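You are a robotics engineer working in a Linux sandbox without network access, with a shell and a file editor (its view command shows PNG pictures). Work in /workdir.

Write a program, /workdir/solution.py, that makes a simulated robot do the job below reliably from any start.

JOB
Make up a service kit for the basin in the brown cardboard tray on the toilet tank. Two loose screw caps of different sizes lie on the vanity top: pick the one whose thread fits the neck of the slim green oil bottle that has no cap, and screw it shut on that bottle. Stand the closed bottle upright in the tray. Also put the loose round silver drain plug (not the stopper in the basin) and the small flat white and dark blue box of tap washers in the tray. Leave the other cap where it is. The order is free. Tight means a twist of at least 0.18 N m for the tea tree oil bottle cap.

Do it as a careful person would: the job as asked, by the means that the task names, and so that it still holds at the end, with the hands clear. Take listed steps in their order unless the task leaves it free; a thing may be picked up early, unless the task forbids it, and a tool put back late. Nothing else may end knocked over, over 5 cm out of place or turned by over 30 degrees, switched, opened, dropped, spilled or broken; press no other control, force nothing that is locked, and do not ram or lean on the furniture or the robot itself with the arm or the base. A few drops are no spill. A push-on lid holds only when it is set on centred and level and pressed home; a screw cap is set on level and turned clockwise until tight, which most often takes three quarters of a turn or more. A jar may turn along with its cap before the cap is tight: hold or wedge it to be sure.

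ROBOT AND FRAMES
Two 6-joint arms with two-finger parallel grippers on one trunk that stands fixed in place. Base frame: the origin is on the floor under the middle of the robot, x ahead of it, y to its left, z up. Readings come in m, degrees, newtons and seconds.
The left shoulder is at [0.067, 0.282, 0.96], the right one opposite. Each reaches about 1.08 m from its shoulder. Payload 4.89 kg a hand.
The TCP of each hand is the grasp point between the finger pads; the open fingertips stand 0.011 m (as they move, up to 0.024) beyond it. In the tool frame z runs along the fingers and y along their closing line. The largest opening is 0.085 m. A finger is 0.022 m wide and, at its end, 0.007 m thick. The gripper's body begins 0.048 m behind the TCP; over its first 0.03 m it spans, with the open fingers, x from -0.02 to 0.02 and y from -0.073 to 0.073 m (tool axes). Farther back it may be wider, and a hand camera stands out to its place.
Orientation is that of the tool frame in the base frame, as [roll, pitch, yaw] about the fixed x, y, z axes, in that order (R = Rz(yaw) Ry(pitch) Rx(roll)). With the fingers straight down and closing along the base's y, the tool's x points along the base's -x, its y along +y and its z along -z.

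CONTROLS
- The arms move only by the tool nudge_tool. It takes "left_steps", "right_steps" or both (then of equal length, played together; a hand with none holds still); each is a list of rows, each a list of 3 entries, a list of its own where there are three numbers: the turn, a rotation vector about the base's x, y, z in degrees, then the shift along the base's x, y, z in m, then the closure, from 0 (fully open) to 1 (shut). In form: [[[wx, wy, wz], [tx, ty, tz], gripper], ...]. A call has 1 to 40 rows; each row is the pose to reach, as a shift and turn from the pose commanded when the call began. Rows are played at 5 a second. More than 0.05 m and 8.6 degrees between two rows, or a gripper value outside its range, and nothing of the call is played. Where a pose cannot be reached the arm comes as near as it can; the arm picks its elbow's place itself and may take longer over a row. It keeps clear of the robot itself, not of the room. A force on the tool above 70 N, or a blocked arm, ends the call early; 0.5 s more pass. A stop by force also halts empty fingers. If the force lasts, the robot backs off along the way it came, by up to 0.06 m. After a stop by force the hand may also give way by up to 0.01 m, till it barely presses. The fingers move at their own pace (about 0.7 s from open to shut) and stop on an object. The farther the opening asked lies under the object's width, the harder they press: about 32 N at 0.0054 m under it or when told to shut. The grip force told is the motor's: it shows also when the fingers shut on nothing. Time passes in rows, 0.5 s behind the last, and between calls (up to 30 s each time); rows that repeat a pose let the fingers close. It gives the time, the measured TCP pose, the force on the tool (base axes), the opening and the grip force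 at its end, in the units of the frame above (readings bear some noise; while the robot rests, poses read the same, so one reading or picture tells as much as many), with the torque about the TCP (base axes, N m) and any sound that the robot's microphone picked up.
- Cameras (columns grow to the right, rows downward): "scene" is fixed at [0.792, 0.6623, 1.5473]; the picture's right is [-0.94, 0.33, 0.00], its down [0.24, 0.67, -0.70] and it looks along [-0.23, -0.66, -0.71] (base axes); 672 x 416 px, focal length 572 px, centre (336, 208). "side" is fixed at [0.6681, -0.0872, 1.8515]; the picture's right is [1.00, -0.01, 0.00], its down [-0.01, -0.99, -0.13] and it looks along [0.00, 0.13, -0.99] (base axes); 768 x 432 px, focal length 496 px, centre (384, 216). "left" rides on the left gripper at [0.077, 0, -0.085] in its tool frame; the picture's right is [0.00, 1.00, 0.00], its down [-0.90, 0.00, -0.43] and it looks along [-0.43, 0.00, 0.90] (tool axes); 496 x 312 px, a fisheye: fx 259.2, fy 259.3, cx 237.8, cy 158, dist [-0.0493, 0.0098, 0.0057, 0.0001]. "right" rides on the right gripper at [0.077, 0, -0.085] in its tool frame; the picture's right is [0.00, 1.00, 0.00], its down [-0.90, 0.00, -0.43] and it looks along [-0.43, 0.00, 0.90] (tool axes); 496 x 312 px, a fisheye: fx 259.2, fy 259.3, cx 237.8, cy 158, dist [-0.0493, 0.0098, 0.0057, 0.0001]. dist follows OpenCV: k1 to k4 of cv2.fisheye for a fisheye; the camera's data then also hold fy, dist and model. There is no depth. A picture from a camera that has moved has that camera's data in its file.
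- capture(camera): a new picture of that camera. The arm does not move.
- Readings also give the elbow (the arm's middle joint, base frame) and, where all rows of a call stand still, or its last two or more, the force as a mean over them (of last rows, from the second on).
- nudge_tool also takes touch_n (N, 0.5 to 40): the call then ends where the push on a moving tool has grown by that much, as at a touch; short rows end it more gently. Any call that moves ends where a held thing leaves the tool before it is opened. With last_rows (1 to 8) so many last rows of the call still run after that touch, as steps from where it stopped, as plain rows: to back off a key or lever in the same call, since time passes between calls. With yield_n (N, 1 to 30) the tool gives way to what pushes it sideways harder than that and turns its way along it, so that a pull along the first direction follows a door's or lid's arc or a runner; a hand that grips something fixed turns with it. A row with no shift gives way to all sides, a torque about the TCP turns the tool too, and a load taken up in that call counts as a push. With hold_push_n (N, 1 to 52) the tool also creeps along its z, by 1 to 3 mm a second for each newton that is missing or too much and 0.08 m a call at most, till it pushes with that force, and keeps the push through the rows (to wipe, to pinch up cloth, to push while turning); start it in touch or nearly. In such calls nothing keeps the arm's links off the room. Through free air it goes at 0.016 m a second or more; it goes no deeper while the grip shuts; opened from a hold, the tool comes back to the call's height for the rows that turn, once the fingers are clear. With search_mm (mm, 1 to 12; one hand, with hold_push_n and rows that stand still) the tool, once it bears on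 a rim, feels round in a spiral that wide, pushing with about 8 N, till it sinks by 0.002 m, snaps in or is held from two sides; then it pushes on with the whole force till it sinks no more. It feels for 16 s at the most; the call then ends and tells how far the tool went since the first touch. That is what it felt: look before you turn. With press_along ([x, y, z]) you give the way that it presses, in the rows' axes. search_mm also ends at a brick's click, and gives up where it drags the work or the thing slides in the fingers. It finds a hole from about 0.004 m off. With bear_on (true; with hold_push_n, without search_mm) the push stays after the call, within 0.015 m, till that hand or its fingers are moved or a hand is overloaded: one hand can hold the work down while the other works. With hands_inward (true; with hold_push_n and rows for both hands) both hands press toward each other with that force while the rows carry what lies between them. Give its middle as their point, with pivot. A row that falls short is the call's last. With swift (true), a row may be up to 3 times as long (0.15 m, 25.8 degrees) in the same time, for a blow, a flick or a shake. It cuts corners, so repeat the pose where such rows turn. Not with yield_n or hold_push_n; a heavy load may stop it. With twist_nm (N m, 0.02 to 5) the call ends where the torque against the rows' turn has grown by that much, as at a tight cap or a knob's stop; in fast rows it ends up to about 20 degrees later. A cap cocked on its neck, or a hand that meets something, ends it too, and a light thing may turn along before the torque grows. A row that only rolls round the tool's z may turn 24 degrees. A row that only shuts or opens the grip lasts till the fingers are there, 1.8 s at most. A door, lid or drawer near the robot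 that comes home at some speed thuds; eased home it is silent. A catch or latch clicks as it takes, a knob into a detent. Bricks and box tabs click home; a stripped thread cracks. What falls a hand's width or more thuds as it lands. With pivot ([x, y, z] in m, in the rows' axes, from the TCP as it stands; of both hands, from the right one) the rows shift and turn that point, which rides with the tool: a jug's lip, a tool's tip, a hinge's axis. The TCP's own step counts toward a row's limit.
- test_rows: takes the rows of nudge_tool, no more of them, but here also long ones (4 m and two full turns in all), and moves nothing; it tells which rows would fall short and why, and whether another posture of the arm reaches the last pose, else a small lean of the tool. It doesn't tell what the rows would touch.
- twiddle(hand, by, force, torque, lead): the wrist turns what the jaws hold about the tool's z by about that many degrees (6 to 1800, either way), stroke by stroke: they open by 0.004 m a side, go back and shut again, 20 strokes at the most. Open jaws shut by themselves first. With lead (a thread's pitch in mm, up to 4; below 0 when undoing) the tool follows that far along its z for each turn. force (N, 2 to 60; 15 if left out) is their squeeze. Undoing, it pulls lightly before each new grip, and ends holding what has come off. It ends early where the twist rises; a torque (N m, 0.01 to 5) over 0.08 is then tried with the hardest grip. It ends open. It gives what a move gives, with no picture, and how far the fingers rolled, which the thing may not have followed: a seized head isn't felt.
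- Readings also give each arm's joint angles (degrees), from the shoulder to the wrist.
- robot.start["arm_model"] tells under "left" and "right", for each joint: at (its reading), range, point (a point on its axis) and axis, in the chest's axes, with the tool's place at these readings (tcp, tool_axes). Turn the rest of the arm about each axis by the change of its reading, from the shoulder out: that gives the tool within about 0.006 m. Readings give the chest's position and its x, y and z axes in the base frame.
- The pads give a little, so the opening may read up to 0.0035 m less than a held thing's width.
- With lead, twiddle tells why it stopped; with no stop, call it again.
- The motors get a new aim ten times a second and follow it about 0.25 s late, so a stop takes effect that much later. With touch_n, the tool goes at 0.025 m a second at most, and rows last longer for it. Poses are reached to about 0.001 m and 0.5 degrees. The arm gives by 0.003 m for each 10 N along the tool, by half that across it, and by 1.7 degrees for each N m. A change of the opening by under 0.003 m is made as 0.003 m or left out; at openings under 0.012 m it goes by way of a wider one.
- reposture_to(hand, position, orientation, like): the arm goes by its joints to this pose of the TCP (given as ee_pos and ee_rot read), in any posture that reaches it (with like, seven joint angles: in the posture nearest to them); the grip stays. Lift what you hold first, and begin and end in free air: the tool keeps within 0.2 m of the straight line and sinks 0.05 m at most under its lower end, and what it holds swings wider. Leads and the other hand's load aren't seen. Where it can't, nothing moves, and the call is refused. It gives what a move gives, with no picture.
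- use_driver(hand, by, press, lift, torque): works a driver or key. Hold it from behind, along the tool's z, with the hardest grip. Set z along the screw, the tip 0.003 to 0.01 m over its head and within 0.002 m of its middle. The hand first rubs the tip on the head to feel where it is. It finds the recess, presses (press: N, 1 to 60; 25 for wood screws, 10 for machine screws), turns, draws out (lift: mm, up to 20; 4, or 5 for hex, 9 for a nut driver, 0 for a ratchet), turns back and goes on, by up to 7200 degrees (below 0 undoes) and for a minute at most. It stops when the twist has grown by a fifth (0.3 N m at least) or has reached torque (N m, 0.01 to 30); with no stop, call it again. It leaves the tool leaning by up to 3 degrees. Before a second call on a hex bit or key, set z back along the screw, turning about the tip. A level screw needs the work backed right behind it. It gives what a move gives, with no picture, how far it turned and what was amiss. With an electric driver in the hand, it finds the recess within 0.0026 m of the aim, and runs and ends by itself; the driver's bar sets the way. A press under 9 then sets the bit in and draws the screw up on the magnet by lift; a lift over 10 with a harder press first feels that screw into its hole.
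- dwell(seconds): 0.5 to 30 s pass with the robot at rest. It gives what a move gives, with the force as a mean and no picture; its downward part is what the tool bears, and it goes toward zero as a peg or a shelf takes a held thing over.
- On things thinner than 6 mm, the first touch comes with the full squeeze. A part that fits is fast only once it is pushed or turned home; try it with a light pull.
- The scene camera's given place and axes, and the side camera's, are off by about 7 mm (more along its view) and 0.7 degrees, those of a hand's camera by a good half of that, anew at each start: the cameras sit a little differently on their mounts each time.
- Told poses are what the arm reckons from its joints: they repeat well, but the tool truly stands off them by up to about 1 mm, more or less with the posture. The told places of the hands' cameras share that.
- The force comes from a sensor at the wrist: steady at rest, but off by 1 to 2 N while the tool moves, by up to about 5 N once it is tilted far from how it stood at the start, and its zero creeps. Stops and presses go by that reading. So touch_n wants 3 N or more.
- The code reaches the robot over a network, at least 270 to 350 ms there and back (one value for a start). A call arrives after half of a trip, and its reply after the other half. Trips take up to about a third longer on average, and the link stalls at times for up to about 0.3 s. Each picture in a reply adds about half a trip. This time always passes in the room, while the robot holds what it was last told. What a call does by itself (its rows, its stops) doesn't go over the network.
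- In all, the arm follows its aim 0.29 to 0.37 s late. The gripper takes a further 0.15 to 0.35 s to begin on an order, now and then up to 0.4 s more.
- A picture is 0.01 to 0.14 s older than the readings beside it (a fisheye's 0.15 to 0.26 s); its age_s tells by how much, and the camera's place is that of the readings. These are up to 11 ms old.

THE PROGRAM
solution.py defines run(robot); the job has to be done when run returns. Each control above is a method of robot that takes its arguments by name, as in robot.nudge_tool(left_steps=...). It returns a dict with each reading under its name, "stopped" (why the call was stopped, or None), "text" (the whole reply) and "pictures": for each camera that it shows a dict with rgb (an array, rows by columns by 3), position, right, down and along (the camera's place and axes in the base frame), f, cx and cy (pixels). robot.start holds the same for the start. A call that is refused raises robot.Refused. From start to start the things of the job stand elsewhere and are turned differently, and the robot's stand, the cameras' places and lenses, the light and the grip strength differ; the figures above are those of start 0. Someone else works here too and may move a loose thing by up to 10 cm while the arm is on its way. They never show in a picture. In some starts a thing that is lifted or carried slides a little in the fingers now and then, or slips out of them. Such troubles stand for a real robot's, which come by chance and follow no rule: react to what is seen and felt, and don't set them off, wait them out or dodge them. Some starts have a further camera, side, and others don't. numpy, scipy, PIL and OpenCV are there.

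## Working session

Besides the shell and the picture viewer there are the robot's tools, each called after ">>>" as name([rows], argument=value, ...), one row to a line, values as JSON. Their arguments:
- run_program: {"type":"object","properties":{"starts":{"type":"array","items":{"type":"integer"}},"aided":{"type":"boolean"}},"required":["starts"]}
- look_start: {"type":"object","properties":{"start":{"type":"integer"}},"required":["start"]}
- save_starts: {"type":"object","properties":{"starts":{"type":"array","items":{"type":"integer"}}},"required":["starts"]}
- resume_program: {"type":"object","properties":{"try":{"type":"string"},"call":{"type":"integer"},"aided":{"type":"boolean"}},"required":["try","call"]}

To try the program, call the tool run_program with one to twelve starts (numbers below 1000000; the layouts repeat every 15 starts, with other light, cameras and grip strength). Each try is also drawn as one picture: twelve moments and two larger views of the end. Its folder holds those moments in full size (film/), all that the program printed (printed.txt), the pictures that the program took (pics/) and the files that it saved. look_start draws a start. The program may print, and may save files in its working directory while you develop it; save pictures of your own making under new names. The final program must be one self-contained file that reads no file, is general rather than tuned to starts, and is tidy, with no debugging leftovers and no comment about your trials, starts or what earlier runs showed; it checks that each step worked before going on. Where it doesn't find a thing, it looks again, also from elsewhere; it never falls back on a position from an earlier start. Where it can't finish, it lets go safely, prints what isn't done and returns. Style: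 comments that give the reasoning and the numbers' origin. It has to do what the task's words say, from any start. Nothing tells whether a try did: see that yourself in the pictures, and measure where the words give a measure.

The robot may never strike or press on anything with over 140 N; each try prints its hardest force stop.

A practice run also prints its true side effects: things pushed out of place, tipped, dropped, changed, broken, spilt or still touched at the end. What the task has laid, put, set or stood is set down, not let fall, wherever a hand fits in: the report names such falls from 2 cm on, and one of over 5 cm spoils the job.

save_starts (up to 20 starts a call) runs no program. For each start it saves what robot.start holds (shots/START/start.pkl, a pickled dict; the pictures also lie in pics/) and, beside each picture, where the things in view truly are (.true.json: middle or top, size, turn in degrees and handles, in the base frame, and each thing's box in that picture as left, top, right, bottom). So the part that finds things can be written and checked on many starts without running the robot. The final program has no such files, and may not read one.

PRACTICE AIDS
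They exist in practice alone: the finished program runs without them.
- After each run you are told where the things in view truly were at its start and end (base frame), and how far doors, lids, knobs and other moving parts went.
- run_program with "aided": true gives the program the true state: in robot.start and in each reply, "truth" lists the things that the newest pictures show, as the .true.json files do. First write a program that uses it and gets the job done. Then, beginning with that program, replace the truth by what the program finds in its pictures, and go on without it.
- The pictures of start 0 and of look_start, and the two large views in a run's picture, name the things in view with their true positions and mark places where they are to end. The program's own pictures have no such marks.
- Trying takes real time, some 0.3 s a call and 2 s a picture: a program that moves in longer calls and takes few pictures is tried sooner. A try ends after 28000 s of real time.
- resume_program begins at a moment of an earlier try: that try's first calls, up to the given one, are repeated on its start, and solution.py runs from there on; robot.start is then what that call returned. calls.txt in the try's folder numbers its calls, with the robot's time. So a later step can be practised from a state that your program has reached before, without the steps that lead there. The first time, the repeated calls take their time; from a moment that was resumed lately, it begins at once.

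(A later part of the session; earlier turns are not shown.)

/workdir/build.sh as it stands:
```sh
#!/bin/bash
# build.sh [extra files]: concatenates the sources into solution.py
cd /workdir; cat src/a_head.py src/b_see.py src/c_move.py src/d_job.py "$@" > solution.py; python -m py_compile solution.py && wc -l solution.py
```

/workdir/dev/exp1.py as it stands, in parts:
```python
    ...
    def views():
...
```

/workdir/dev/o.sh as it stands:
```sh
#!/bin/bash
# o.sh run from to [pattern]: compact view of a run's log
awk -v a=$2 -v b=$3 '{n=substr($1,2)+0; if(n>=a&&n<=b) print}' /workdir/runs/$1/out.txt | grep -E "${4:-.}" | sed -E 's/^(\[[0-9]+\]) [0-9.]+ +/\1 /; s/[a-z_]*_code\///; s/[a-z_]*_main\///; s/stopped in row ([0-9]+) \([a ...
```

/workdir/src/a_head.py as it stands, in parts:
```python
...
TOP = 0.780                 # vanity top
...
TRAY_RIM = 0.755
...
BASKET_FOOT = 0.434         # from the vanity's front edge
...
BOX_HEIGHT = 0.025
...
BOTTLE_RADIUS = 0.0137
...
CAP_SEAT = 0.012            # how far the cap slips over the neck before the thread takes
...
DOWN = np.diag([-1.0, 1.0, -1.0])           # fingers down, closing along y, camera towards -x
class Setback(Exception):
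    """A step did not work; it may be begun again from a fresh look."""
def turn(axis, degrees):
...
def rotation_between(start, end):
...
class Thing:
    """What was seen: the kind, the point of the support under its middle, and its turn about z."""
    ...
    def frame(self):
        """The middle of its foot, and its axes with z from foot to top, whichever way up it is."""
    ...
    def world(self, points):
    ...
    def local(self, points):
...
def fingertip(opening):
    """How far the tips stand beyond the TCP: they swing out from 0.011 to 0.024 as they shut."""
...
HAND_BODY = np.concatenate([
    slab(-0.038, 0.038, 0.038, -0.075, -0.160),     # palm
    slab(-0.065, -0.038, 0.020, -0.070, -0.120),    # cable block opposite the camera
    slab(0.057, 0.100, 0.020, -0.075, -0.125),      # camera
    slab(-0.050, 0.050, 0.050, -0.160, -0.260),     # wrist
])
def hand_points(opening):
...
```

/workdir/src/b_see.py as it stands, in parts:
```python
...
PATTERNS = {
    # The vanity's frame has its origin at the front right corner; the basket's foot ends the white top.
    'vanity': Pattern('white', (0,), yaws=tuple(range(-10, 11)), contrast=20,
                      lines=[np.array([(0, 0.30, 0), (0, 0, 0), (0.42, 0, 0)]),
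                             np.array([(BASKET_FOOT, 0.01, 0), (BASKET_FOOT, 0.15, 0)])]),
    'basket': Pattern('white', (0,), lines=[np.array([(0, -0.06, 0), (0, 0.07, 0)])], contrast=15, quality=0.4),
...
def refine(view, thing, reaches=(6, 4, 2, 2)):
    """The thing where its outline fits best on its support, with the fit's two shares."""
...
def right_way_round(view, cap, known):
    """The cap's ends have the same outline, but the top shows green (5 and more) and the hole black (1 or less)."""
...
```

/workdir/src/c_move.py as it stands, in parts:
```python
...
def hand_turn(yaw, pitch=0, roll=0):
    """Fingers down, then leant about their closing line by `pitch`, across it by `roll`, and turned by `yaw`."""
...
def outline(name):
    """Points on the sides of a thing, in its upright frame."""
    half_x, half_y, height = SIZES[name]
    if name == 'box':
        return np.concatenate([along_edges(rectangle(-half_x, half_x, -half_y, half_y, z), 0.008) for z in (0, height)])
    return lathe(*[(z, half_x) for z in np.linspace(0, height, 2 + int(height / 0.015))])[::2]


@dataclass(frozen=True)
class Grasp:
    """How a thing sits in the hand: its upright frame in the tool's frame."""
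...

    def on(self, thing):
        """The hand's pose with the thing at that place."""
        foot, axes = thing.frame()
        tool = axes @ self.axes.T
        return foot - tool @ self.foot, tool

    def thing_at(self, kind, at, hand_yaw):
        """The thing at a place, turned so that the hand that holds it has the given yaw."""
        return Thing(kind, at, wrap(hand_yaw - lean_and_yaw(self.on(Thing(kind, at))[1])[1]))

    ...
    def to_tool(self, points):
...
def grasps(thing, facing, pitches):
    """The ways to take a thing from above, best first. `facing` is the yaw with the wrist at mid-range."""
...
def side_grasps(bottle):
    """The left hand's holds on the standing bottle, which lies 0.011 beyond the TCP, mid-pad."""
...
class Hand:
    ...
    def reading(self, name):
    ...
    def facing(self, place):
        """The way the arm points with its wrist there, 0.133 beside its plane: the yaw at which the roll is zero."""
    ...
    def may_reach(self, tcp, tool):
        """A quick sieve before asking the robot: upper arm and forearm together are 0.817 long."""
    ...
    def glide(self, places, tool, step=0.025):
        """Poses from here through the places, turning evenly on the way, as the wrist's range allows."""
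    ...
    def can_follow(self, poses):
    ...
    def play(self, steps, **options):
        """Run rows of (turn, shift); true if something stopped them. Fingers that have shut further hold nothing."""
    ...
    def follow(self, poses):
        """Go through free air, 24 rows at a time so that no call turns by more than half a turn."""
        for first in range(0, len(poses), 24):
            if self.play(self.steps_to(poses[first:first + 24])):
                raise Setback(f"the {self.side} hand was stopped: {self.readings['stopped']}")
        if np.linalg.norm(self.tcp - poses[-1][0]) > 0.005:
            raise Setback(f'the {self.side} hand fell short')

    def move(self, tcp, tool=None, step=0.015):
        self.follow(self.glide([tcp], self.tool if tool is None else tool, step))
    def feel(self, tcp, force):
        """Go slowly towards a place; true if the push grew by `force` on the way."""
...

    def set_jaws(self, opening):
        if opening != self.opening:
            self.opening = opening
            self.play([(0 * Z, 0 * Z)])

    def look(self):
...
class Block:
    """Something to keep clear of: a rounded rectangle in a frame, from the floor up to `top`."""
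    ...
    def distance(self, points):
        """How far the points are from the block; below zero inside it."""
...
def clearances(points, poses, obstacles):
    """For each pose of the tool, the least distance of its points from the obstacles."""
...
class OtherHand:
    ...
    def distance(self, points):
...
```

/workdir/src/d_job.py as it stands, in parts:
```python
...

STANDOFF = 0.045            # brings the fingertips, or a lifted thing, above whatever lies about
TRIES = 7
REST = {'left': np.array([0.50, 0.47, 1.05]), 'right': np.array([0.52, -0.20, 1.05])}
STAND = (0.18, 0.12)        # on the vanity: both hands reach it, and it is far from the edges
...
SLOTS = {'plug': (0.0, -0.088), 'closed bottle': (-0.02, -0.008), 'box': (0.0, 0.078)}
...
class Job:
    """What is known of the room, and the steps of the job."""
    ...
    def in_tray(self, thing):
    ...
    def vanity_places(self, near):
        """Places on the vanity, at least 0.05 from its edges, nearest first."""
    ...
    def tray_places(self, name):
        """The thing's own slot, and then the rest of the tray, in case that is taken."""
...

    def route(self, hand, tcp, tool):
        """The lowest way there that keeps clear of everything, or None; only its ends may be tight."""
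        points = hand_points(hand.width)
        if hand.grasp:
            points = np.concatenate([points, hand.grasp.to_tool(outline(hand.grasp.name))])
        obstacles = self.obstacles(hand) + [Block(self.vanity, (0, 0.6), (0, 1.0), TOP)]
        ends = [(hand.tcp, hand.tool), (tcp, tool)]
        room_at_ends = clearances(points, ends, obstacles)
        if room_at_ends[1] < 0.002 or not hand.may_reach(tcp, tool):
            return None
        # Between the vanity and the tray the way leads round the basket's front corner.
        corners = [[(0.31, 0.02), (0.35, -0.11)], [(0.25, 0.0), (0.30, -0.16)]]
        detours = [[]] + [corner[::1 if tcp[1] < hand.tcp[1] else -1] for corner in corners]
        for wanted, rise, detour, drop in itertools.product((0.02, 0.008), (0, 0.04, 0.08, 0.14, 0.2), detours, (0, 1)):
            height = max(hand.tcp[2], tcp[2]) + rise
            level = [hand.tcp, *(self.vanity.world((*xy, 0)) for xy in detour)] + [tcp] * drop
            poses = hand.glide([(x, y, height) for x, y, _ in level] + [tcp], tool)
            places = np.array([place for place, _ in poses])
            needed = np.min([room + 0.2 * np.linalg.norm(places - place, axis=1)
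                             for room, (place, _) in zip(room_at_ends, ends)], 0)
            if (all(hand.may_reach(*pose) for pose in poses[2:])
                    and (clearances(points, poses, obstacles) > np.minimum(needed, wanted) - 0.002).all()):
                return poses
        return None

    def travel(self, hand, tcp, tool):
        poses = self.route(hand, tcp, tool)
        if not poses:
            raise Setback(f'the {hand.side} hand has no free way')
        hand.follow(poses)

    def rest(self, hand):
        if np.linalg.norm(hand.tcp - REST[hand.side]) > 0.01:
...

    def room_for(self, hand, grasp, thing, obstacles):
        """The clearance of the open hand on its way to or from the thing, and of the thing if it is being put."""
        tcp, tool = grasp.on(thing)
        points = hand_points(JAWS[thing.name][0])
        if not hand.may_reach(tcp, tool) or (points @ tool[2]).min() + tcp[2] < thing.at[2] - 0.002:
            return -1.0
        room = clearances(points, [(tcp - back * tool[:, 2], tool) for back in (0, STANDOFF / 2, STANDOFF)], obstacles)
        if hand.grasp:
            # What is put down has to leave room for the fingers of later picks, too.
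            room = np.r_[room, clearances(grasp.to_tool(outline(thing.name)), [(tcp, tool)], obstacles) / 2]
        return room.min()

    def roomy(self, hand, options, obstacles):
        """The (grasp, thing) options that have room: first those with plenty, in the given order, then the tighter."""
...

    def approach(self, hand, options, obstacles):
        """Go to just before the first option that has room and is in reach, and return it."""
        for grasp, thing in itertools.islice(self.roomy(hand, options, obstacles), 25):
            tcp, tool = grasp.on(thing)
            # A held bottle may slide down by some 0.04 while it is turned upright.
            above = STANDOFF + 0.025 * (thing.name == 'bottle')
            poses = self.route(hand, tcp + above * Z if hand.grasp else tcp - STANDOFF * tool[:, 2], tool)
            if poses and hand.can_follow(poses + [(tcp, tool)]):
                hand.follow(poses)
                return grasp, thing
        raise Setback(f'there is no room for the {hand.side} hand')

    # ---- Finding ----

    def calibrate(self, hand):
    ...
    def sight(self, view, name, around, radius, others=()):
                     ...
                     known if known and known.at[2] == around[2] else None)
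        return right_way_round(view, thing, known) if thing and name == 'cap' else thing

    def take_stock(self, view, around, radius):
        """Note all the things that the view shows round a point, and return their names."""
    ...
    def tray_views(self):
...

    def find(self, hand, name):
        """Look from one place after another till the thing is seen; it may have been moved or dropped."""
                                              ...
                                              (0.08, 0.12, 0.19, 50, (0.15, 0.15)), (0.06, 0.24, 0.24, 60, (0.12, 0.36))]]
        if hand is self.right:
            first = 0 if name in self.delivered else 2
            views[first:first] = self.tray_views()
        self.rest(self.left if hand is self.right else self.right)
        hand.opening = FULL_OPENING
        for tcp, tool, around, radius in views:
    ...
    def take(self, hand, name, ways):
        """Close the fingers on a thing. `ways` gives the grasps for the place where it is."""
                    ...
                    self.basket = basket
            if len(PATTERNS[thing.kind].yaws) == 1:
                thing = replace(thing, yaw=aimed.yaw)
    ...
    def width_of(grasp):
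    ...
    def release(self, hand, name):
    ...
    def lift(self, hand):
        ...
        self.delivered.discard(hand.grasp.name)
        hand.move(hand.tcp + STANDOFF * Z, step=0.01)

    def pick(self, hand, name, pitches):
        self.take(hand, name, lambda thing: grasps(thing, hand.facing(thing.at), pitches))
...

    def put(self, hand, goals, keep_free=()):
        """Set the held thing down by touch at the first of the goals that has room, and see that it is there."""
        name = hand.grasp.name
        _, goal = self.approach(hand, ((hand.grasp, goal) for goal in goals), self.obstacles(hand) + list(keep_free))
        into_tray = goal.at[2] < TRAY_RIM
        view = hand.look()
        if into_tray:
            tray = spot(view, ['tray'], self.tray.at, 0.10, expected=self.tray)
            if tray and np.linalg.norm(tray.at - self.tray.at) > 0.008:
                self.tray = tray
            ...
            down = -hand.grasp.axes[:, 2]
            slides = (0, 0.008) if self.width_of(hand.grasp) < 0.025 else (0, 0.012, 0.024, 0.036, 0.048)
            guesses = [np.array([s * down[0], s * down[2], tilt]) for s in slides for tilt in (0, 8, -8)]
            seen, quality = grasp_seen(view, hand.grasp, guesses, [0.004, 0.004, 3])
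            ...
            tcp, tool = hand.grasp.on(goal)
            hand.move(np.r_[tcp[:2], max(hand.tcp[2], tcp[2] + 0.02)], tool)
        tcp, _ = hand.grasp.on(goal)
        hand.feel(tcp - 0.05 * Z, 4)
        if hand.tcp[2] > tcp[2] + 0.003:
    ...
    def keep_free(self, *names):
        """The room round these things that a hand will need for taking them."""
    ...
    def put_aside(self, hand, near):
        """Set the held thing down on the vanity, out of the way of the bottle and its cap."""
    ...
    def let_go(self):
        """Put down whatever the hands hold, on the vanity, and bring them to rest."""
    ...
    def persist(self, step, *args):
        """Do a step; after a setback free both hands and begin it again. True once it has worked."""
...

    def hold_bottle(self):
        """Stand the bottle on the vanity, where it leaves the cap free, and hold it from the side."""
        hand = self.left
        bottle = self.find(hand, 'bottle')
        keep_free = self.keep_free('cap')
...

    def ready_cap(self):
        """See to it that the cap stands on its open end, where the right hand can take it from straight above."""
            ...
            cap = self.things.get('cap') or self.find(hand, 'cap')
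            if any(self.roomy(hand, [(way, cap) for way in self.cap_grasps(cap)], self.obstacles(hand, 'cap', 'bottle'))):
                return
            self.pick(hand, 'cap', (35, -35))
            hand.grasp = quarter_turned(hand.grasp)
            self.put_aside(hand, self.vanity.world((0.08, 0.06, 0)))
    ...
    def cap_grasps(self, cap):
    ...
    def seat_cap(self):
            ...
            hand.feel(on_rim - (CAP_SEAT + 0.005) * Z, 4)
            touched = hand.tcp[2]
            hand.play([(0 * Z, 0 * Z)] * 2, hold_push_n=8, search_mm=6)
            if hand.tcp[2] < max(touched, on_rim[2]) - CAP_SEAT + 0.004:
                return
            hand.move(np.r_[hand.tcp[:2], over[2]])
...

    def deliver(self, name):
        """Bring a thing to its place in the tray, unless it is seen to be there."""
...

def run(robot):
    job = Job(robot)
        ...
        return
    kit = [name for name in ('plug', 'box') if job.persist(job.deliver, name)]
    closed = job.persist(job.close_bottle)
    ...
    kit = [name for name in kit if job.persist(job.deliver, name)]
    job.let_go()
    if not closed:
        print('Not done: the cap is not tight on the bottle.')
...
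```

```bash
cd /workdir && cp -r src src_v1 && python - <<'EOF'
def sub(f,a,b):
    s=open(f).read(); assert s.count(a)==1,(f,a,s.count(a)); open(f,'w').write(s.replace(a,b))
def block(f,a,b,new):
    s=open(f).read(); i=s.index(a); j=s.index(b,i); open(f,'w').write(s[:i]+new+s[j:])
C='src/c_move.py'; D='src/d_job.py'
# ---- moving
block(C,'    def on(self, thing):','    def thing_at(','''    def holding(self, foot, axes):
        """The hand's pose that gives the thing this frame."""
        tool = axes @ self.axes.T
        return foot - tool @ self.foot, tool

    def on(self, thing):
        return self.holding(*thing.frame())

''')
sub(C,'''                raise Setback(f"the {self.side} hand was stopped: {self.readings['stopped']}")
        if np.linalg.norm(self.tcp - poses[-1][0]) > 0.005:
            raise Setback(f'the {self.side} hand fell short')
''','''                raise Setback(f"the {self.side} hand was stopped: {self.readings['stopped']}")
            tcp, tool = poses[:first + 24][-1]
            if np.linalg.norm(self.tcp - tcp) > 0.005 or np.linalg.norm(rotation_between(self.tool, tool)) > 3:
                raise Setback(f'the {self.side} hand fell short')
''')
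sub(C,'''    def set_jaws(self, opening):''','''    def unwind(self, tcp):
        """Go by the joints to a place with the fingers down, in the kind of posture that the arm began in."""
        self.readings.update(self.robot.reposture_to(hand=self.side, position=tcp.tolist(), orientation=[180, 0, 180],
                                                     like=list(self.robot.start[f'{self.side}_joint angles'])))

    def set_jaws(self, opening):''')
# ---- job
block(D,'    def route(self, hand','    def room_for(','''    def shape(self, hand):
        """The hand and what it holds, as points in the tool's frame."""
        held = [hand.grasp.to_tool(outline(hand.grasp.name))] if hand.grasp else []
        return np.concatenate([hand_points(hand.width)] + held)

    def routes(self, hand, tcp, tool):
        """Ways there that keep clear of everything, lowest first; only their ends may be tight."""
        points = self.shape(hand)
        obstacles = self.obstacles(hand) + [Block(self.vanity, (0, 0.6), (0, 1.0), TOP)]
        ends = [(hand.tcp, hand.tool), (tcp, tool)]
        room_at_ends = clearances(points, ends, obstacles)
        if room_at_ends[1] < 0.002 or not hand.may_reach(tcp, tool):
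            return
        # Between the vanity and the tray the way leads round the basket's front corner.
        corners = [[(0.31, 0.02), (0.35, -0.11)], [(0.25, 0.0), (0.30, -0.16)]]
        detours = [[]] + [corner[::1 if tcp[1] < hand.tcp[1] else -1] for corner in corners]
        for wanted, rise, detour, drop in itertools.product((0.02, 0.008), (0, 0.02, 0.05, 0.09, 0.14, 0.2), detours, (0, 1)):
            height = max(hand.tcp[2], tcp[2]) + rise
            level = [hand.tcp, *(self.vanity.world((*xy, 0)) for xy in detour)] + [tcp] * drop
            poses = hand.glide([(x, y, height) for x, y, _ in level] + [tcp], tool)
            places = np.array([place for place, _ in poses])
            needed = np.min([room + 0.2 * np.linalg.norm(places - place, axis=1)
                             for room, (place, _) in zip(room_at_ends, ends)], 0)
            if (all(hand.may_reach(*pose) for pose in poses[2:])
                    and (clearances(points, poses, obstacles) > np.minimum(needed, wanted) - 0.002).all()):
                yield poses

    def get_to(self, hand, tcp, tool, next_poses=()):
        """Go there if the arm can, and can go on through the next poses; otherwise stay and return false."""
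        for poses in itertools.islice(self.routes(hand, tcp, tool), 2):
            if hand.can_follow(poses + list(next_poses)):
                hand.follow(poses)
                return True
        return False

    def travel(self, hand, tcp, tool):
        if not self.get_to(hand, tcp, tool):
            raise Setback(f'the {hand.side} hand has no free way')

    def rest(self, hand):
        tcp = REST[hand.side]
        if np.linalg.norm(hand.tcp - tcp) > 0.01 and not self.get_to(hand, tcp, DOWN):
            hand.feel(np.r_[hand.tcp[:2], tcp[2]], 15)
            hand.unwind(tcp)

''')
block(D,'    def approach(self','    # ---- Finding','''    def approach(self, hand, options, obstacles):
        """Go to just before the first option that has room and is in reach, and return it."""
        for grasp, thing in itertools.islice(self.roomy(hand, options, obstacles), 25):
            tcp, tool = grasp.on(thing)
            if self.get_to(hand, tcp + LIFT * Z if hand.grasp else tcp - STANDOFF * tool[:, 2], tool, [(tcp, tool)]):
                return grasp, thing
        raise Setback(f'there is no room for the {hand.side} hand')

    def can_take(self, hand, thing, ways, *ignored):
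        return any(self.roomy(hand, [(way, thing) for way in ways(thing)], self.obstacles(hand, thing.name, *ignored)))

''')
sub(D,'''            poses = self.route(hand, tcp, tool)
            if poses:
                hand.follow(poses)
                if name in self.take_stock(hand.look(), around, radius):
                    return self.things[name]
''','''            if self.get_to(hand, tcp, tool) and name in self.take_stock(hand.look(), around, radius):
                return self.things[name]
''')
sub(D,'''        return right_way_round(view, thing, known)''','''        if thing and name == 'box':
            # Its gap to the basket decides how it can be taken, and is truest when both come from one picture.
            basket, quality, visible = refine(view, self.basket)
            if quality > 0.6 and visible > 0.6:
                self.basket = basket
        return right_way_round(view, thing, known)''')
block(D,"            if name == 'box':\n                # It may lie","            if len(PATTERNS[thing.kind].yaws) == 1","")
sub(D,'''        hand.move(hand.tcp + STANDOFF * Z, step=0.01)''','''        hand.move(hand.tcp + LIFT * Z, step=0.01)''')
sub(D,'''STANDOFF = 0.045            # brings the fingertips, or a lifted thing, above whatever lies about
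''','''STANDOFF = 0.045            # brings the open fingers clear of the thing
LIFT = 0.030                # clears all that lies about; things are carried low so that a fall does no harm
''')
sub(D,'''    def put(self, hand, goals, keep_free=()):
        """Set the held thing down by touch at the first of the goals that has room, and see that it is there."""
        name = hand.grasp.name
        _, goal = self.approach(hand, ((hand.grasp, goal) for goal in goals), self.obstacles(hand) + list(keep_free))
        into_tray = goal.at[2] < TRAY_RIM
''','''    def put(self, hand, goals, keep_free=()):
        """Bring the held thing to the first of the goals that has room."""
        _, goal = self.approach(hand, ((hand.grasp, goal) for goal in goals), self.obstacles(hand) + list(keep_free))
        self.set_down(hand, goal)

    def set_down(self, hand, goal):
        """Lower the held thing by touch onto the goal below it, let go, and see that it is there."""
        name, into_tray = goal.name, goal.at[2] < TRAY_RIM
''')
sub(D,'''            slides = (0, 0.008) if self.width_of(hand.grasp) < 0.025 else (0, 0.012, 0.024, 0.036, 0.048)
''','''            slides = (0, 0.008) if self.width_of(hand.grasp) < 0.025 else (0, 0.012, 0.024)
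''')
sub(D,'''max(hand.tcp[2], tcp[2] + 0.02)], tool)''','''max(hand.tcp[2], tcp[2] + 0.008)], tool)''')
sub(D,'''        hand.feel(tcp - 0.05 * Z, 4)''','''        hand.feel(tcp - 0.03 * Z, 4)''')
block(D,'    def hold_bottle(self):','    def ready_cap(self):','''    def stand_bottle(self, name):
        """Take the lying bottle, and tip it up about its foot just above the vanity.

        Its neck points at the basket meanwhile: should it slip, it falls along the free top and not over an edge.
        """
        hand = self.right

        def ways(bottle):
            standing = Thing(name, 0 * Z)
            return [way for way in grasps(bottle, 0, (10, 25, 45)) if not bottle.upright
                    and min((hand_points(0.04) - way.foot) @ way.axes[:, 2]) > standing.at[2] + 0.015]

        self.take(hand, name, ways)
        self.lift(hand)
        obstacles = self.obstacles(hand)
        goals = (Thing(name, place, self.vanity.yaw + yaw) for place in self.vanity_places(self.vanity.world((*STAND, 0)))
                 for yaw in (0, 20, -20))
        for grasp, goal in self.roomy(hand, ((hand.grasp, goal) for goal in goals), obstacles + self.keep_free('cap')):
            poses = [grasp.holding(goal.at + (0.012 + BOTTLE_RADIUS * np.sin(np.radians(tilt))) * Z,
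                                   turn(Z, goal.yaw) @ turn(Y, tilt)) for tilt in np.linspace(65, 0, 11)]
            if clearances(self.shape(hand), poses, obstacles).min() > 0.005 and self.get_to(hand, *poses[0], poses):
                hand.follow(poses)
                return self.set_down(hand, goal)
        raise Setback('there is no room to stand the bottle up')

    def holds(self, bottle):
        """The left hand's holds on the bottle, if it stands where the right hand can get at both it and the cap."""
        cap_is_free = all(block.distance(bottle.at) > 0 for block in self.keep_free('cap'))
        return side_grasps(bottle) if bottle.upright and cap_is_free and self.right.may_reach(bottle.at + 0.21 * Z, DOWN) else []

    def hold_bottle(self):
        """Stand the bottle on the vanity and hold it from the side, which keeps its neck at a known height."""
        if not (self.things.get('bottle') or self.find(self.right, 'bottle')).upright:
            self.stand_bottle('bottle')
        self.rest(self.right)
        if not self.can_take(self.left, self.things['bottle'], self.holds):
            self.take(self.left, 'bottle', lambda bottle: side_grasps(bottle) if bottle.upright else [])
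            self.lift(self.left)
            self.put_aside(self.left, self.vanity.world((*STAND, 0)))
        self.take(self.left, 'bottle', self.holds)

''')
sub(D,'''            if any(self.roomy(hand, [(way, cap) for way in self.cap_grasps(cap)], self.obstacles(hand, 'cap', 'bottle'))):''','''            if self.can_take(hand, cap, self.cap_grasps, 'bottle'):''')
sub(D,'''            touched = hand.tcp[2]
            hand.play([(0 * Z, 0 * Z)] * 2, hold_push_n=8, search_mm=6)
            if hand.tcp[2] < max(touched, on_rim[2]) - CAP_SEAT + 0.004:
''','''            seated = max(hand.tcp[2], on_rim[2]) - CAP_SEAT + 0.004
            if hand.tcp[2] > seated:
                hand.play([(0 * Z, 0 * Z)] * 2, hold_push_n=8, search_mm=6)
            if hand.tcp[2] < seated:
''')
block(D,'    def deliver(self, name):','def run(robot):','''    # ---- The kit ----

    def draw_box_clear(self):
        """Where the fingers have no room round the box, draw it onto the free top with a fingertip on its lid."""
        hand, box = self.right, self.things['box']
        obstacles = self.obstacles(hand, 'box')
        shifts = [0.04 * turn(Z, angle)[0] for angle in range(0, 360, 30)]
        shifts = [shift for shift in shifts if 0.04 < self.vanity.local(box.at + shift)[1] < 0.13]
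        shift = max(shifts, default=0 * Z, key=lambda shift: clearances(
            outline('box'), [(box.at + shift, turn(Z, box.yaw))], obstacles)[0])
        hand.set_jaws(0.0)
        for yaw, pitch in itertools.product((0, 45, -45, 90), (-25, -35)):
            tool = hand_turn(yaw, pitch)
            tcp = box.at + BOX_HEIGHT * Z - fingertip(0.0) * tool[:, 2]
            if self.get_to(hand, tcp + 0.025 * Z, tool, [(tcp, tool)]):
                if hand.feel(tcp - 0.005 * Z, 4):
                    hand.play([(0 * Z, share * shift) for share in np.linspace(0, 1, 11)], hold_push_n=6,
                              press_along=[0, 0, -1])
                hand.move(hand.tcp + STANDOFF * Z)
                self.find(hand, 'box')
                return

    def deliver(self, name):
        """Bring a thing to its place in the tray, unless it is seen to be there."""
        hand = self.right

        def ways(thing):
            return grasps(thing, hand.facing(thing.at), (0, 18, -18, 28, -28)) if thing.upright else []

        if self.left.grasp:
            self.release(self.left, 'bottle')
        if not hand.grasp:
            thing = self.find(hand, name)
            if name in self.delivered and thing.upright and self.in_tray(thing):
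                return
            if not thing.upright:
                self.stand_bottle(name)
            if name == 'box' and not self.in_tray(thing) and not self.can_take(hand, thing, ways):
                self.draw_box_clear()
            self.take(hand, name, ways)
        self.lift(hand)
        if name == 'box':
            goals = (Thing(name, place, self.tray.yaw + yaw) for place in self.tray_places(name) for yaw in (0, 180, 90, -90))
        else:
            goals = (hand.grasp.thing_at(name, place, yaw) for place in self.tray_places(name)
                     for yaw in (0, 30, -30, 90, -90, 150, -150))
        self.put(hand, goals)


''')
block(D,'    def pick(self, hand','    def put(self','')
sub(D,'''            self.pick(hand, 'cap', (35, -35))
''','''            self.take(hand, 'cap', lambda cap: grasps(cap, hand.facing(cap.at), (35, -35)))
            self.lift(hand)
''')
block(D,"    kit = [name for name in ('plug', 'box')","    job.let_go()\n    if not closed",'''    for name in ('plug', 'box'):
        job.persist(job.deliver, name)
    closed = job.persist(job.close_bottle)
    if closed:
        job.persist(job.deliver, 'closed bottle')
    # One more look at each: a later set-down may have disturbed it, or made room for another try.
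    kit = [name for name in SLOTS if name in job.loose and job.persist(job.deliver, name)]
''')
sub(D,'''            standing = Thing(name, 0 * Z)
            return [way for way in grasps(bottle, 0, (10, 25, 45)) if not bottle.upright
                    and min((hand_points(0.04) - way.foot) @ way.axes[:, 2]) > standing.at[2] + 0.015]
''','''            """The grasps that leave all of the hand above the bottle's foot once that stands."""
            return [way for way in grasps(bottle, 0, (10, 25, 45))
                    if not bottle.upright and min((HAND_BODY - way.foot) @ way.axes[:, 2]) > 0.015]
''')
sub(D,"""        if hand is self.right:
            first = 0 if name in self.delivered else 2
            views[first:first] = self.tray_views()
        self.rest(self.left if hand is self.right else self.right)
""","""        if name == 'box':
            views[:2] = views[1::-1]            # it lies at the back
        first = 0 if name in self.delivered else 2
        views[first:first] = self.tray_views()
        hand = self.right
        self.rest(self.left)
""")
s=open(D).read().replace('def find(self, hand, name)','def find(self, name)').replace('self.find(hand, ','self.find(').replace('self.find(self.right, ','self.find('); open(D,'w').write(s)
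EOF
cat > dev/exp3.py <<'EOF'

def experiment(robot):
    job = Job(robot)
    for h in (job.left, job.right): h.mount = 0 * Z
    job.left.opening = 0.046
    job.vanity = Thing('vanity', np.array([0.405, 0.10, TOP])); job.basket = Thing('basket', job.vanity.world((BASKET_FOOT, 0.075, 0)))
    job.things['bottle'] = Thing('bottle', np.array([0.642, 0.18, TOP]))
    robot.start['left_joint angles'] = [-2.8, -0.3, 0.0, 102.7, 102.5, 90.0, -2.8]
    print(job.left.reading('joint angles'))
    job.rest(job.left)
    print(job.left.tcp, job.left.reading('joint angles'))
EOF
./build.sh dev/tail.py dev/exp3.py
```

```text
1444 solution.py
```

>>> resume_program(try="018_start7", call=108, aided=true)

```text
start 7: the program ran to its end; ended at 216 s after 4 calls; force stops 0; side effects: none; picture: runs/019_start7/film.png
truly, at the start (base frame, m): tea tree oil bottle middle [0.508, 0.18, 0.794], turned -90.0 degrees; plug middle [0.577, 0.253, 0.793], turned -75.0 degrees; bulb tray top [0.875, -0.2, 0.723], turned -90.0 degrees; tap washer box middle [0.765, 0.18, 0.792], turned -90.0 degrees; mouthwash bottle cap middle [0.46, 0.24, 0.79], turned -90.0 degrees; tea tree oil bottle cap middle [0.48, 0.15, 0.79], turned -90.0 degrees; nail remover bottle cap middle [0.856, 0.181, 0.906], turned -90.0 degrees; face wash tube middle [0.863, 0.242, 0.869], turned -98.0 degrees; soap dispenser pump middle [0.919, 0.358, 0.925], slid to -0.0 (shut 0.0, open 0.014); serum bottle cap middle [0.887, 0.178, 0.947], turned -90.0 degrees; nail remover bottle middle [0.856, 0.181, 0.847], turned -90.0 degrees; body mist can cap middle [0.926, 0.255, 1.011], turned -110.0 degrees; basin cold tap middle [0.882, 0.472, 0.847], turned to 0.0 degrees (shut 0.0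, open 80.0); body mist can middle [0.926, 0.255, 0.893], turned -110.0 degrees; serum bottle middle [0.887, 0.178, 0.87], turned -90.0 degrees; body mist can button middle [0.928, 0.212, 1.009], slid to -0.0 (shut 0.0, open 0.003)
truly, at the end (base frame, m): tea tree oil bottle middle [0.642, 0.18, 0.852], turned -147.0 degrees; plug middle [0.577, 0.253, 0.793], turned -75.0 degrees; bulb tray top [0.875, -0.2, 0.723], turned -90.0 degrees; tap washer box middle [0.765, 0.18, 0.792], turned -90.0 degrees; mouthwash bottle cap middle [0.46, 0.24, 0.79], turned -90.0 degrees; eye wash bottle cap middle [0.605, 0.836, 0.961], turned -90.0 degrees; lotion bottle cap middle [0.543, 0.854, 0.965], turned 125.0 degrees; toothbrush middle [0.465, 0.837, 0.874], turned -166.0 degrees; tea tree oil bottle cap middle [0.48, 0.15, 0.79], turned -90.0 degrees; hair oil bottle cap middle [0.588, 0.869, 0.963], turned -90.0 degrees; right tip-out tray middle [0.457, 0.339, 0.649], turned to -0.0 degrees (shut 0.0, open 42.0); eye wash bottle middle [0.605, 0.836, 0.875], turned -90.0 degrees; lotion bottle middle [0.543, 0.854, 0.877], turned 125.0 degrees; basin cold tap middle [0.882, 0.472, 0.847], turned to 0.0 degrees (shut 0.0, open 80.0); basin stopper middle [0.675, 0.54, 0.66], slid to 0.0 (shut 0.0, open 0.01); deodorant stick cap middle [0.493, 0.892, 0.939], turned -40.0 degrees
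truly, parts that move: soap dispenser pump slides from 0 (shut) to 14 (open) mm: -0 at the start, -0 to -0 on the way, -0 at the end; basin cold tap turns from 0 (shut) to 80 (open) degrees: 0 at the start, 0 to 0 on the way, 0 at the end; body mist can button slides from 0 (shut) to 3 (open) mm: -0 at the start, -0 to -0 on the way, -0 at the end; right tip-out tray turns from 0 (shut) to 42 (open) degrees: -0 at the start, -0 to -0 on the way, -0 at the end; basin stopper slides from 0 (shut) to 10 (open) mm: 0 at the start, 0 to 0 on the way, 0 at the end; flush lever turns from 0 (shut) to 35 (open) degrees: -0 at the start, -0 to -0 on the way, -0 at the end
[0] [ 36.4  47.2   0.   86.   88.9 163.8 -44.5]
[4] [0.4999 0.4698 1.0501] [-24.1  -8.1   0.  111.1 103.   90.  -24. ]
```

```bash
cd /workdir && W=200 dev/o.sh 019_start7 0 9; ./build.sh dev/tail.py
```

```text
[0] PRINT [ 36.4  47.2   0.   86.   88.9 163.8 -44.5]
[1] test left hand would fall short: row 3,4,5 (row 3: the arm would meet the other arm; short by 0.045 m and 11.0 degrees; another posture of the arm reaches the last
[2] test left hand would fall short: row 3,4,5 (row 3: the arm would meet the other arm; short by 0.045 m and 11.0 degrees; another posture of the arm reaches the last
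[3] l experiment/rest/feel n38 ['touch_n'] p[0.6192,0.1296,0.9707] r[179.4,-78.4,65.7] w0.0464 F[-0.9,3.6,-5.2] Tz-0.41 j-44.5 
[4] PRINT [0.4999 0.4698 1.0501] [-24.1  -8.1   0.  111.1 103.   90.  -24. ]
[4] cpu 1
1433 solution.py
```

>>> run_program(starts=[4,10], aided=true)

```text
start 4: the program ran to its end; ended at 552 s after 355 calls; force stops 0; side effects: tea tree oil bottle/cap tipped; picture: runs/020_start4/film.png
truly, at the start (base frame, m): tea tree oil bottle middle [0.508, 0.13, 0.794], turned -90.0 degrees; plug middle [0.636, 0.107, 0.793], turned -164.0 degrees; bulb tray top [0.875, -0.25, 0.723], turned -90.0 degrees; tap washer box middle [0.765, 0.13, 0.792], turned -90.0 degrees; mouthwash bottle cap middle [0.46, 0.19, 0.79], turned -90.0 degrees; nail remover bottle cap middle [0.856, 0.131, 0.906], turned -90.0 degrees; soap dispenser pump middle [0.919, 0.308, 0.925], slid to -0.0 (shut 0.0, open 0.014); body mist can cap middle [0.926, 0.205, 1.011], turned -110.0 degrees; body mist can button middle [0.926, 0.205, 1.011], slid to -0.0 (shut 0.0, open 0.003); face wash tube middle [0.863, 0.192, 0.869], turned -98.0 degrees; serum bottle cap middle [0.887, 0.128, 0.947], turned -90.0 degrees; body mist can cap middle [0.928, 0.162, 1.006], turned -110.0 degrees; body mist can button middle [0.928, 0.162, 1.009], slid to -0.0 (shut 0.0, open 0.003); tea tree oil bottle cap middle [0.48, 0.1, 0.79], turned -90.0 degrees; basin cold tap middle [0.882, 0.422, 0.847], turned to 0.0 degrees (shut 0.0, open 80.0); nail remover bottle middle [0.856, 0.131, 0.847], turned -90.0 degrees
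truly, at the end (base frame, m): tea tree oil bottle middle [0.586, 0.209, 0.852], turned 86.0 degrees; plug middle [0.877, -0.338, 0.737], turned 160.0 degrees; bulb tray top [0.875, -0.25, 0.723], turned -90.0 degrees; tap washer box middle [0.878, -0.172, 0.736], turned -90.0 degrees; mouthwash bottle cap middle [0.46, 0.19, 0.79], turned -90.0 degrees; tea tree oil bottle cap middle [0.482, 0.109, 0.79], turned -56.0 degrees; basin stopper middle [0.675, 0.49, 0.66], slid to 0.0 (shut 0.0, open 0.01); argan oil bottle cap middle [0.866, 0.042, 0.941], turned -90.0 degrees; basin cold tap middle [0.882, 0.422, 0.847], turned to 0.0 degrees (shut 0.0, open 80.0); toiletry caddy middle [0.615, 0.834, 0.852], turned -93.0 degrees; basin hot tap middle [0.882, 0.558, 0.847], turned to 0.0 degrees (shut 0.0, open 80.0); right tip-out tray middle [0.457, 0.289, 0.649], turned to -0.0 degrees (shut 0.0, open 42.0); pop-up drain rod middle [0.908, 0.49, 0.864], slid to -0.0 (shut 0.0, open 0.03)
truly, parts that move: soap dispenser pump slides from 0 (shut) to 14 (open) mm: -0 at the start, -0 to -0 on the way, -0 at the end; body mist can button slides from 0 (shut) to 3 (open) mm: -0 at the start, -0 to -0 on the way, -0 at the end; basin cold tap turns from 0 (shut) to 80 (open) degrees: 0 at the start, 0 to 0 on the way, 0 at the end; right tip-out tray turns from 0 (shut) to 42 (open) degrees: -0 at the start, -0 to -0 on the way, -0 at the end; flush lever turns from 0 (shut) to 35 (open) degrees: -0 at the start, -0 to -0 on the way, -0 at the end; face wash tube flip lid turns from 0 (shut) to 150 (open) degrees: -0 at the start, -0 to -0 on the way, -0 at the end; basin stopper slides from 0 (shut) to 10 (open) mm: 0 at the start, 0 to 0 on the way, 0 at the end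; basin hot tap turns from 0 (shut) to 80 (open) degrees: 0 at the start, 0 to 0 on the way, 0 at the end
[20] Setback: the plug is not where it was.
[84] Setback: the bottle slipped out.
[107] Setback: the right hand fell short.
[130] Setback: the cap has slid in the fingers.
[139] While letting go: the cap is not where it was put.
[155] Setback: there is no room for the right hand.
[221] Setback: the cap will not stand.
[283] Setback: the cap will not stand.
[345] Setback: the cap will not stand.
[355] Not done: the cap is not tight on the bottle.
[355] The plug is in the tray.
[355] Not done: the closed bottle is not in the tray.
[355] The box is in the tray.

start 10: the program ran to its end; ended at 490 s after 409 calls; force stops 0; side effects: none; picture: runs/020_start10/film.png
truly, at the start (base frame, m): tea tree oil bottle middle [0.508, 0.23, 0.794], turned -90.0 degrees; plug middle [0.661, 0.257, 0.793], turned -156.0 degrees; bulb tray top [0.875, -0.15, 0.723], turned -90.0 degrees; tap washer box middle [0.765, 0.23, 0.792], turned -90.0 degrees; mouthwash bottle cap middle [0.46, 0.29, 0.79], turned -90.0 degrees; soap dispenser pump middle [0.919, 0.408, 0.925], slid to -0.0 (shut 0.0, open 0.014); basin cold tap middle [0.882, 0.522, 0.847], turned to 0.0 degrees (shut 0.0, open 80.0); body mist can cap middle [0.926, 0.305, 1.011], turned -110.0 degrees; body mist can button middle [0.926, 0.305, 1.011], slid to -0.0 (shut 0.0, open 0.003); tea tree oil bottle cap middle [0.48, 0.2, 0.79], turned -90.0 degrees; face wash tube middle [0.863, 0.292, 0.869], turned -98.0 degrees; nail remover bottle cap middle [0.856, 0.231, 0.906], turned -90.0 degrees; serum bottle cap middle [0.887, 0.228, 0.947], turned -90.0 degrees; body mist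 can cap middle [0.928, 0.262, 1.006], turned -110.0 degrees; body mist can button middle [0.928, 0.262, 1.009], slid to -0.0 (shut 0.0, open 0.003); pop-up drain rod middle [0.908, 0.59, 0.864], slid to -0.0 (shut 0.0, open 0.03)
truly, at the end (base frame, m): tea tree oil bottle middle [0.858, -0.157, 0.796], turned -128.0 degrees; plug middle [0.878, -0.235, 0.737], turned 166.0 degrees; bulb tray top [0.875, -0.15, 0.723], turned -90.0 degrees; tap washer box middle [0.876, -0.071, 0.736], turned -89.0 degrees; mouthwash bottle cap middle [0.46, 0.29, 0.79], turned -90.0 degrees; tea tree oil bottle cap middle [0.858, -0.157, 0.864], turned -122.0 degrees; right tip-out tray middle [0.457, 0.389, 0.649], turned to -0.0 degrees (shut 0.0, open 42.0); basin cold tap middle [0.882, 0.522, 0.847], turned to 0.0 degrees (shut 0.0, open 80.0); soap dispenser pump middle [0.919, 0.408, 0.925], slid to -0.0 (shut 0.0, open 0.014); basin stopper middle [0.675, 0.59, 0.66], slid to 0.0 (shut 0.0, open 0.01); face wash tube middle [0.863, 0.292, 0.869], turned -98.0 degrees
truly, parts that move: soap dispenser pump slides from 0 (shut) to 14 (open) mm: -0 at the start, -0 to -0 on the way, -0 at the end; basin cold tap turns from 0 (shut) to 80 (open) degrees: 0 at the start, 0 to 0 on the way, 0 at the end; body mist can button slides from 0 (shut) to 3 (open) mm: -0 at the start, -0 to -0 on the way, -0 at the end; pop-up drain rod slides from 0 (shut) to 30 (open) mm: -0 at the start, -0 to -0 on the way, -0 at the end; right tip-out tray turns from 0 (shut) to 42 (open) degrees: -0 at the start, -0 to -0 on the way, -0 at the end; basin stopper slides from 0 (shut) to 10 (open) mm: 0 at the start, 0 to 0 on the way, 0 at the end; flush lever turns from 0 (shut) to 35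 (open) degrees: -0 at the start, -0 to -0 on the way, -0 at the end; face wash tube flip lid turns from 0 (shut) to 150 (open) degrees: -0 at the start, -0 to -0 on the way, -0 at the end
[26] Setback: the plug was not taken: it has moved.
[281] Setback: there is no room to stand the bottle up.
[306] Setback: the right hand was stopped: stopped in row 11 (right hand): the arm was blocked; the commanded pose is now the measured one.
[337] Setback: the right hand fell short.
[409] The plug is in the tray.
[409] The closed bottle is in the tray.
[409] The box is in the tray.
```

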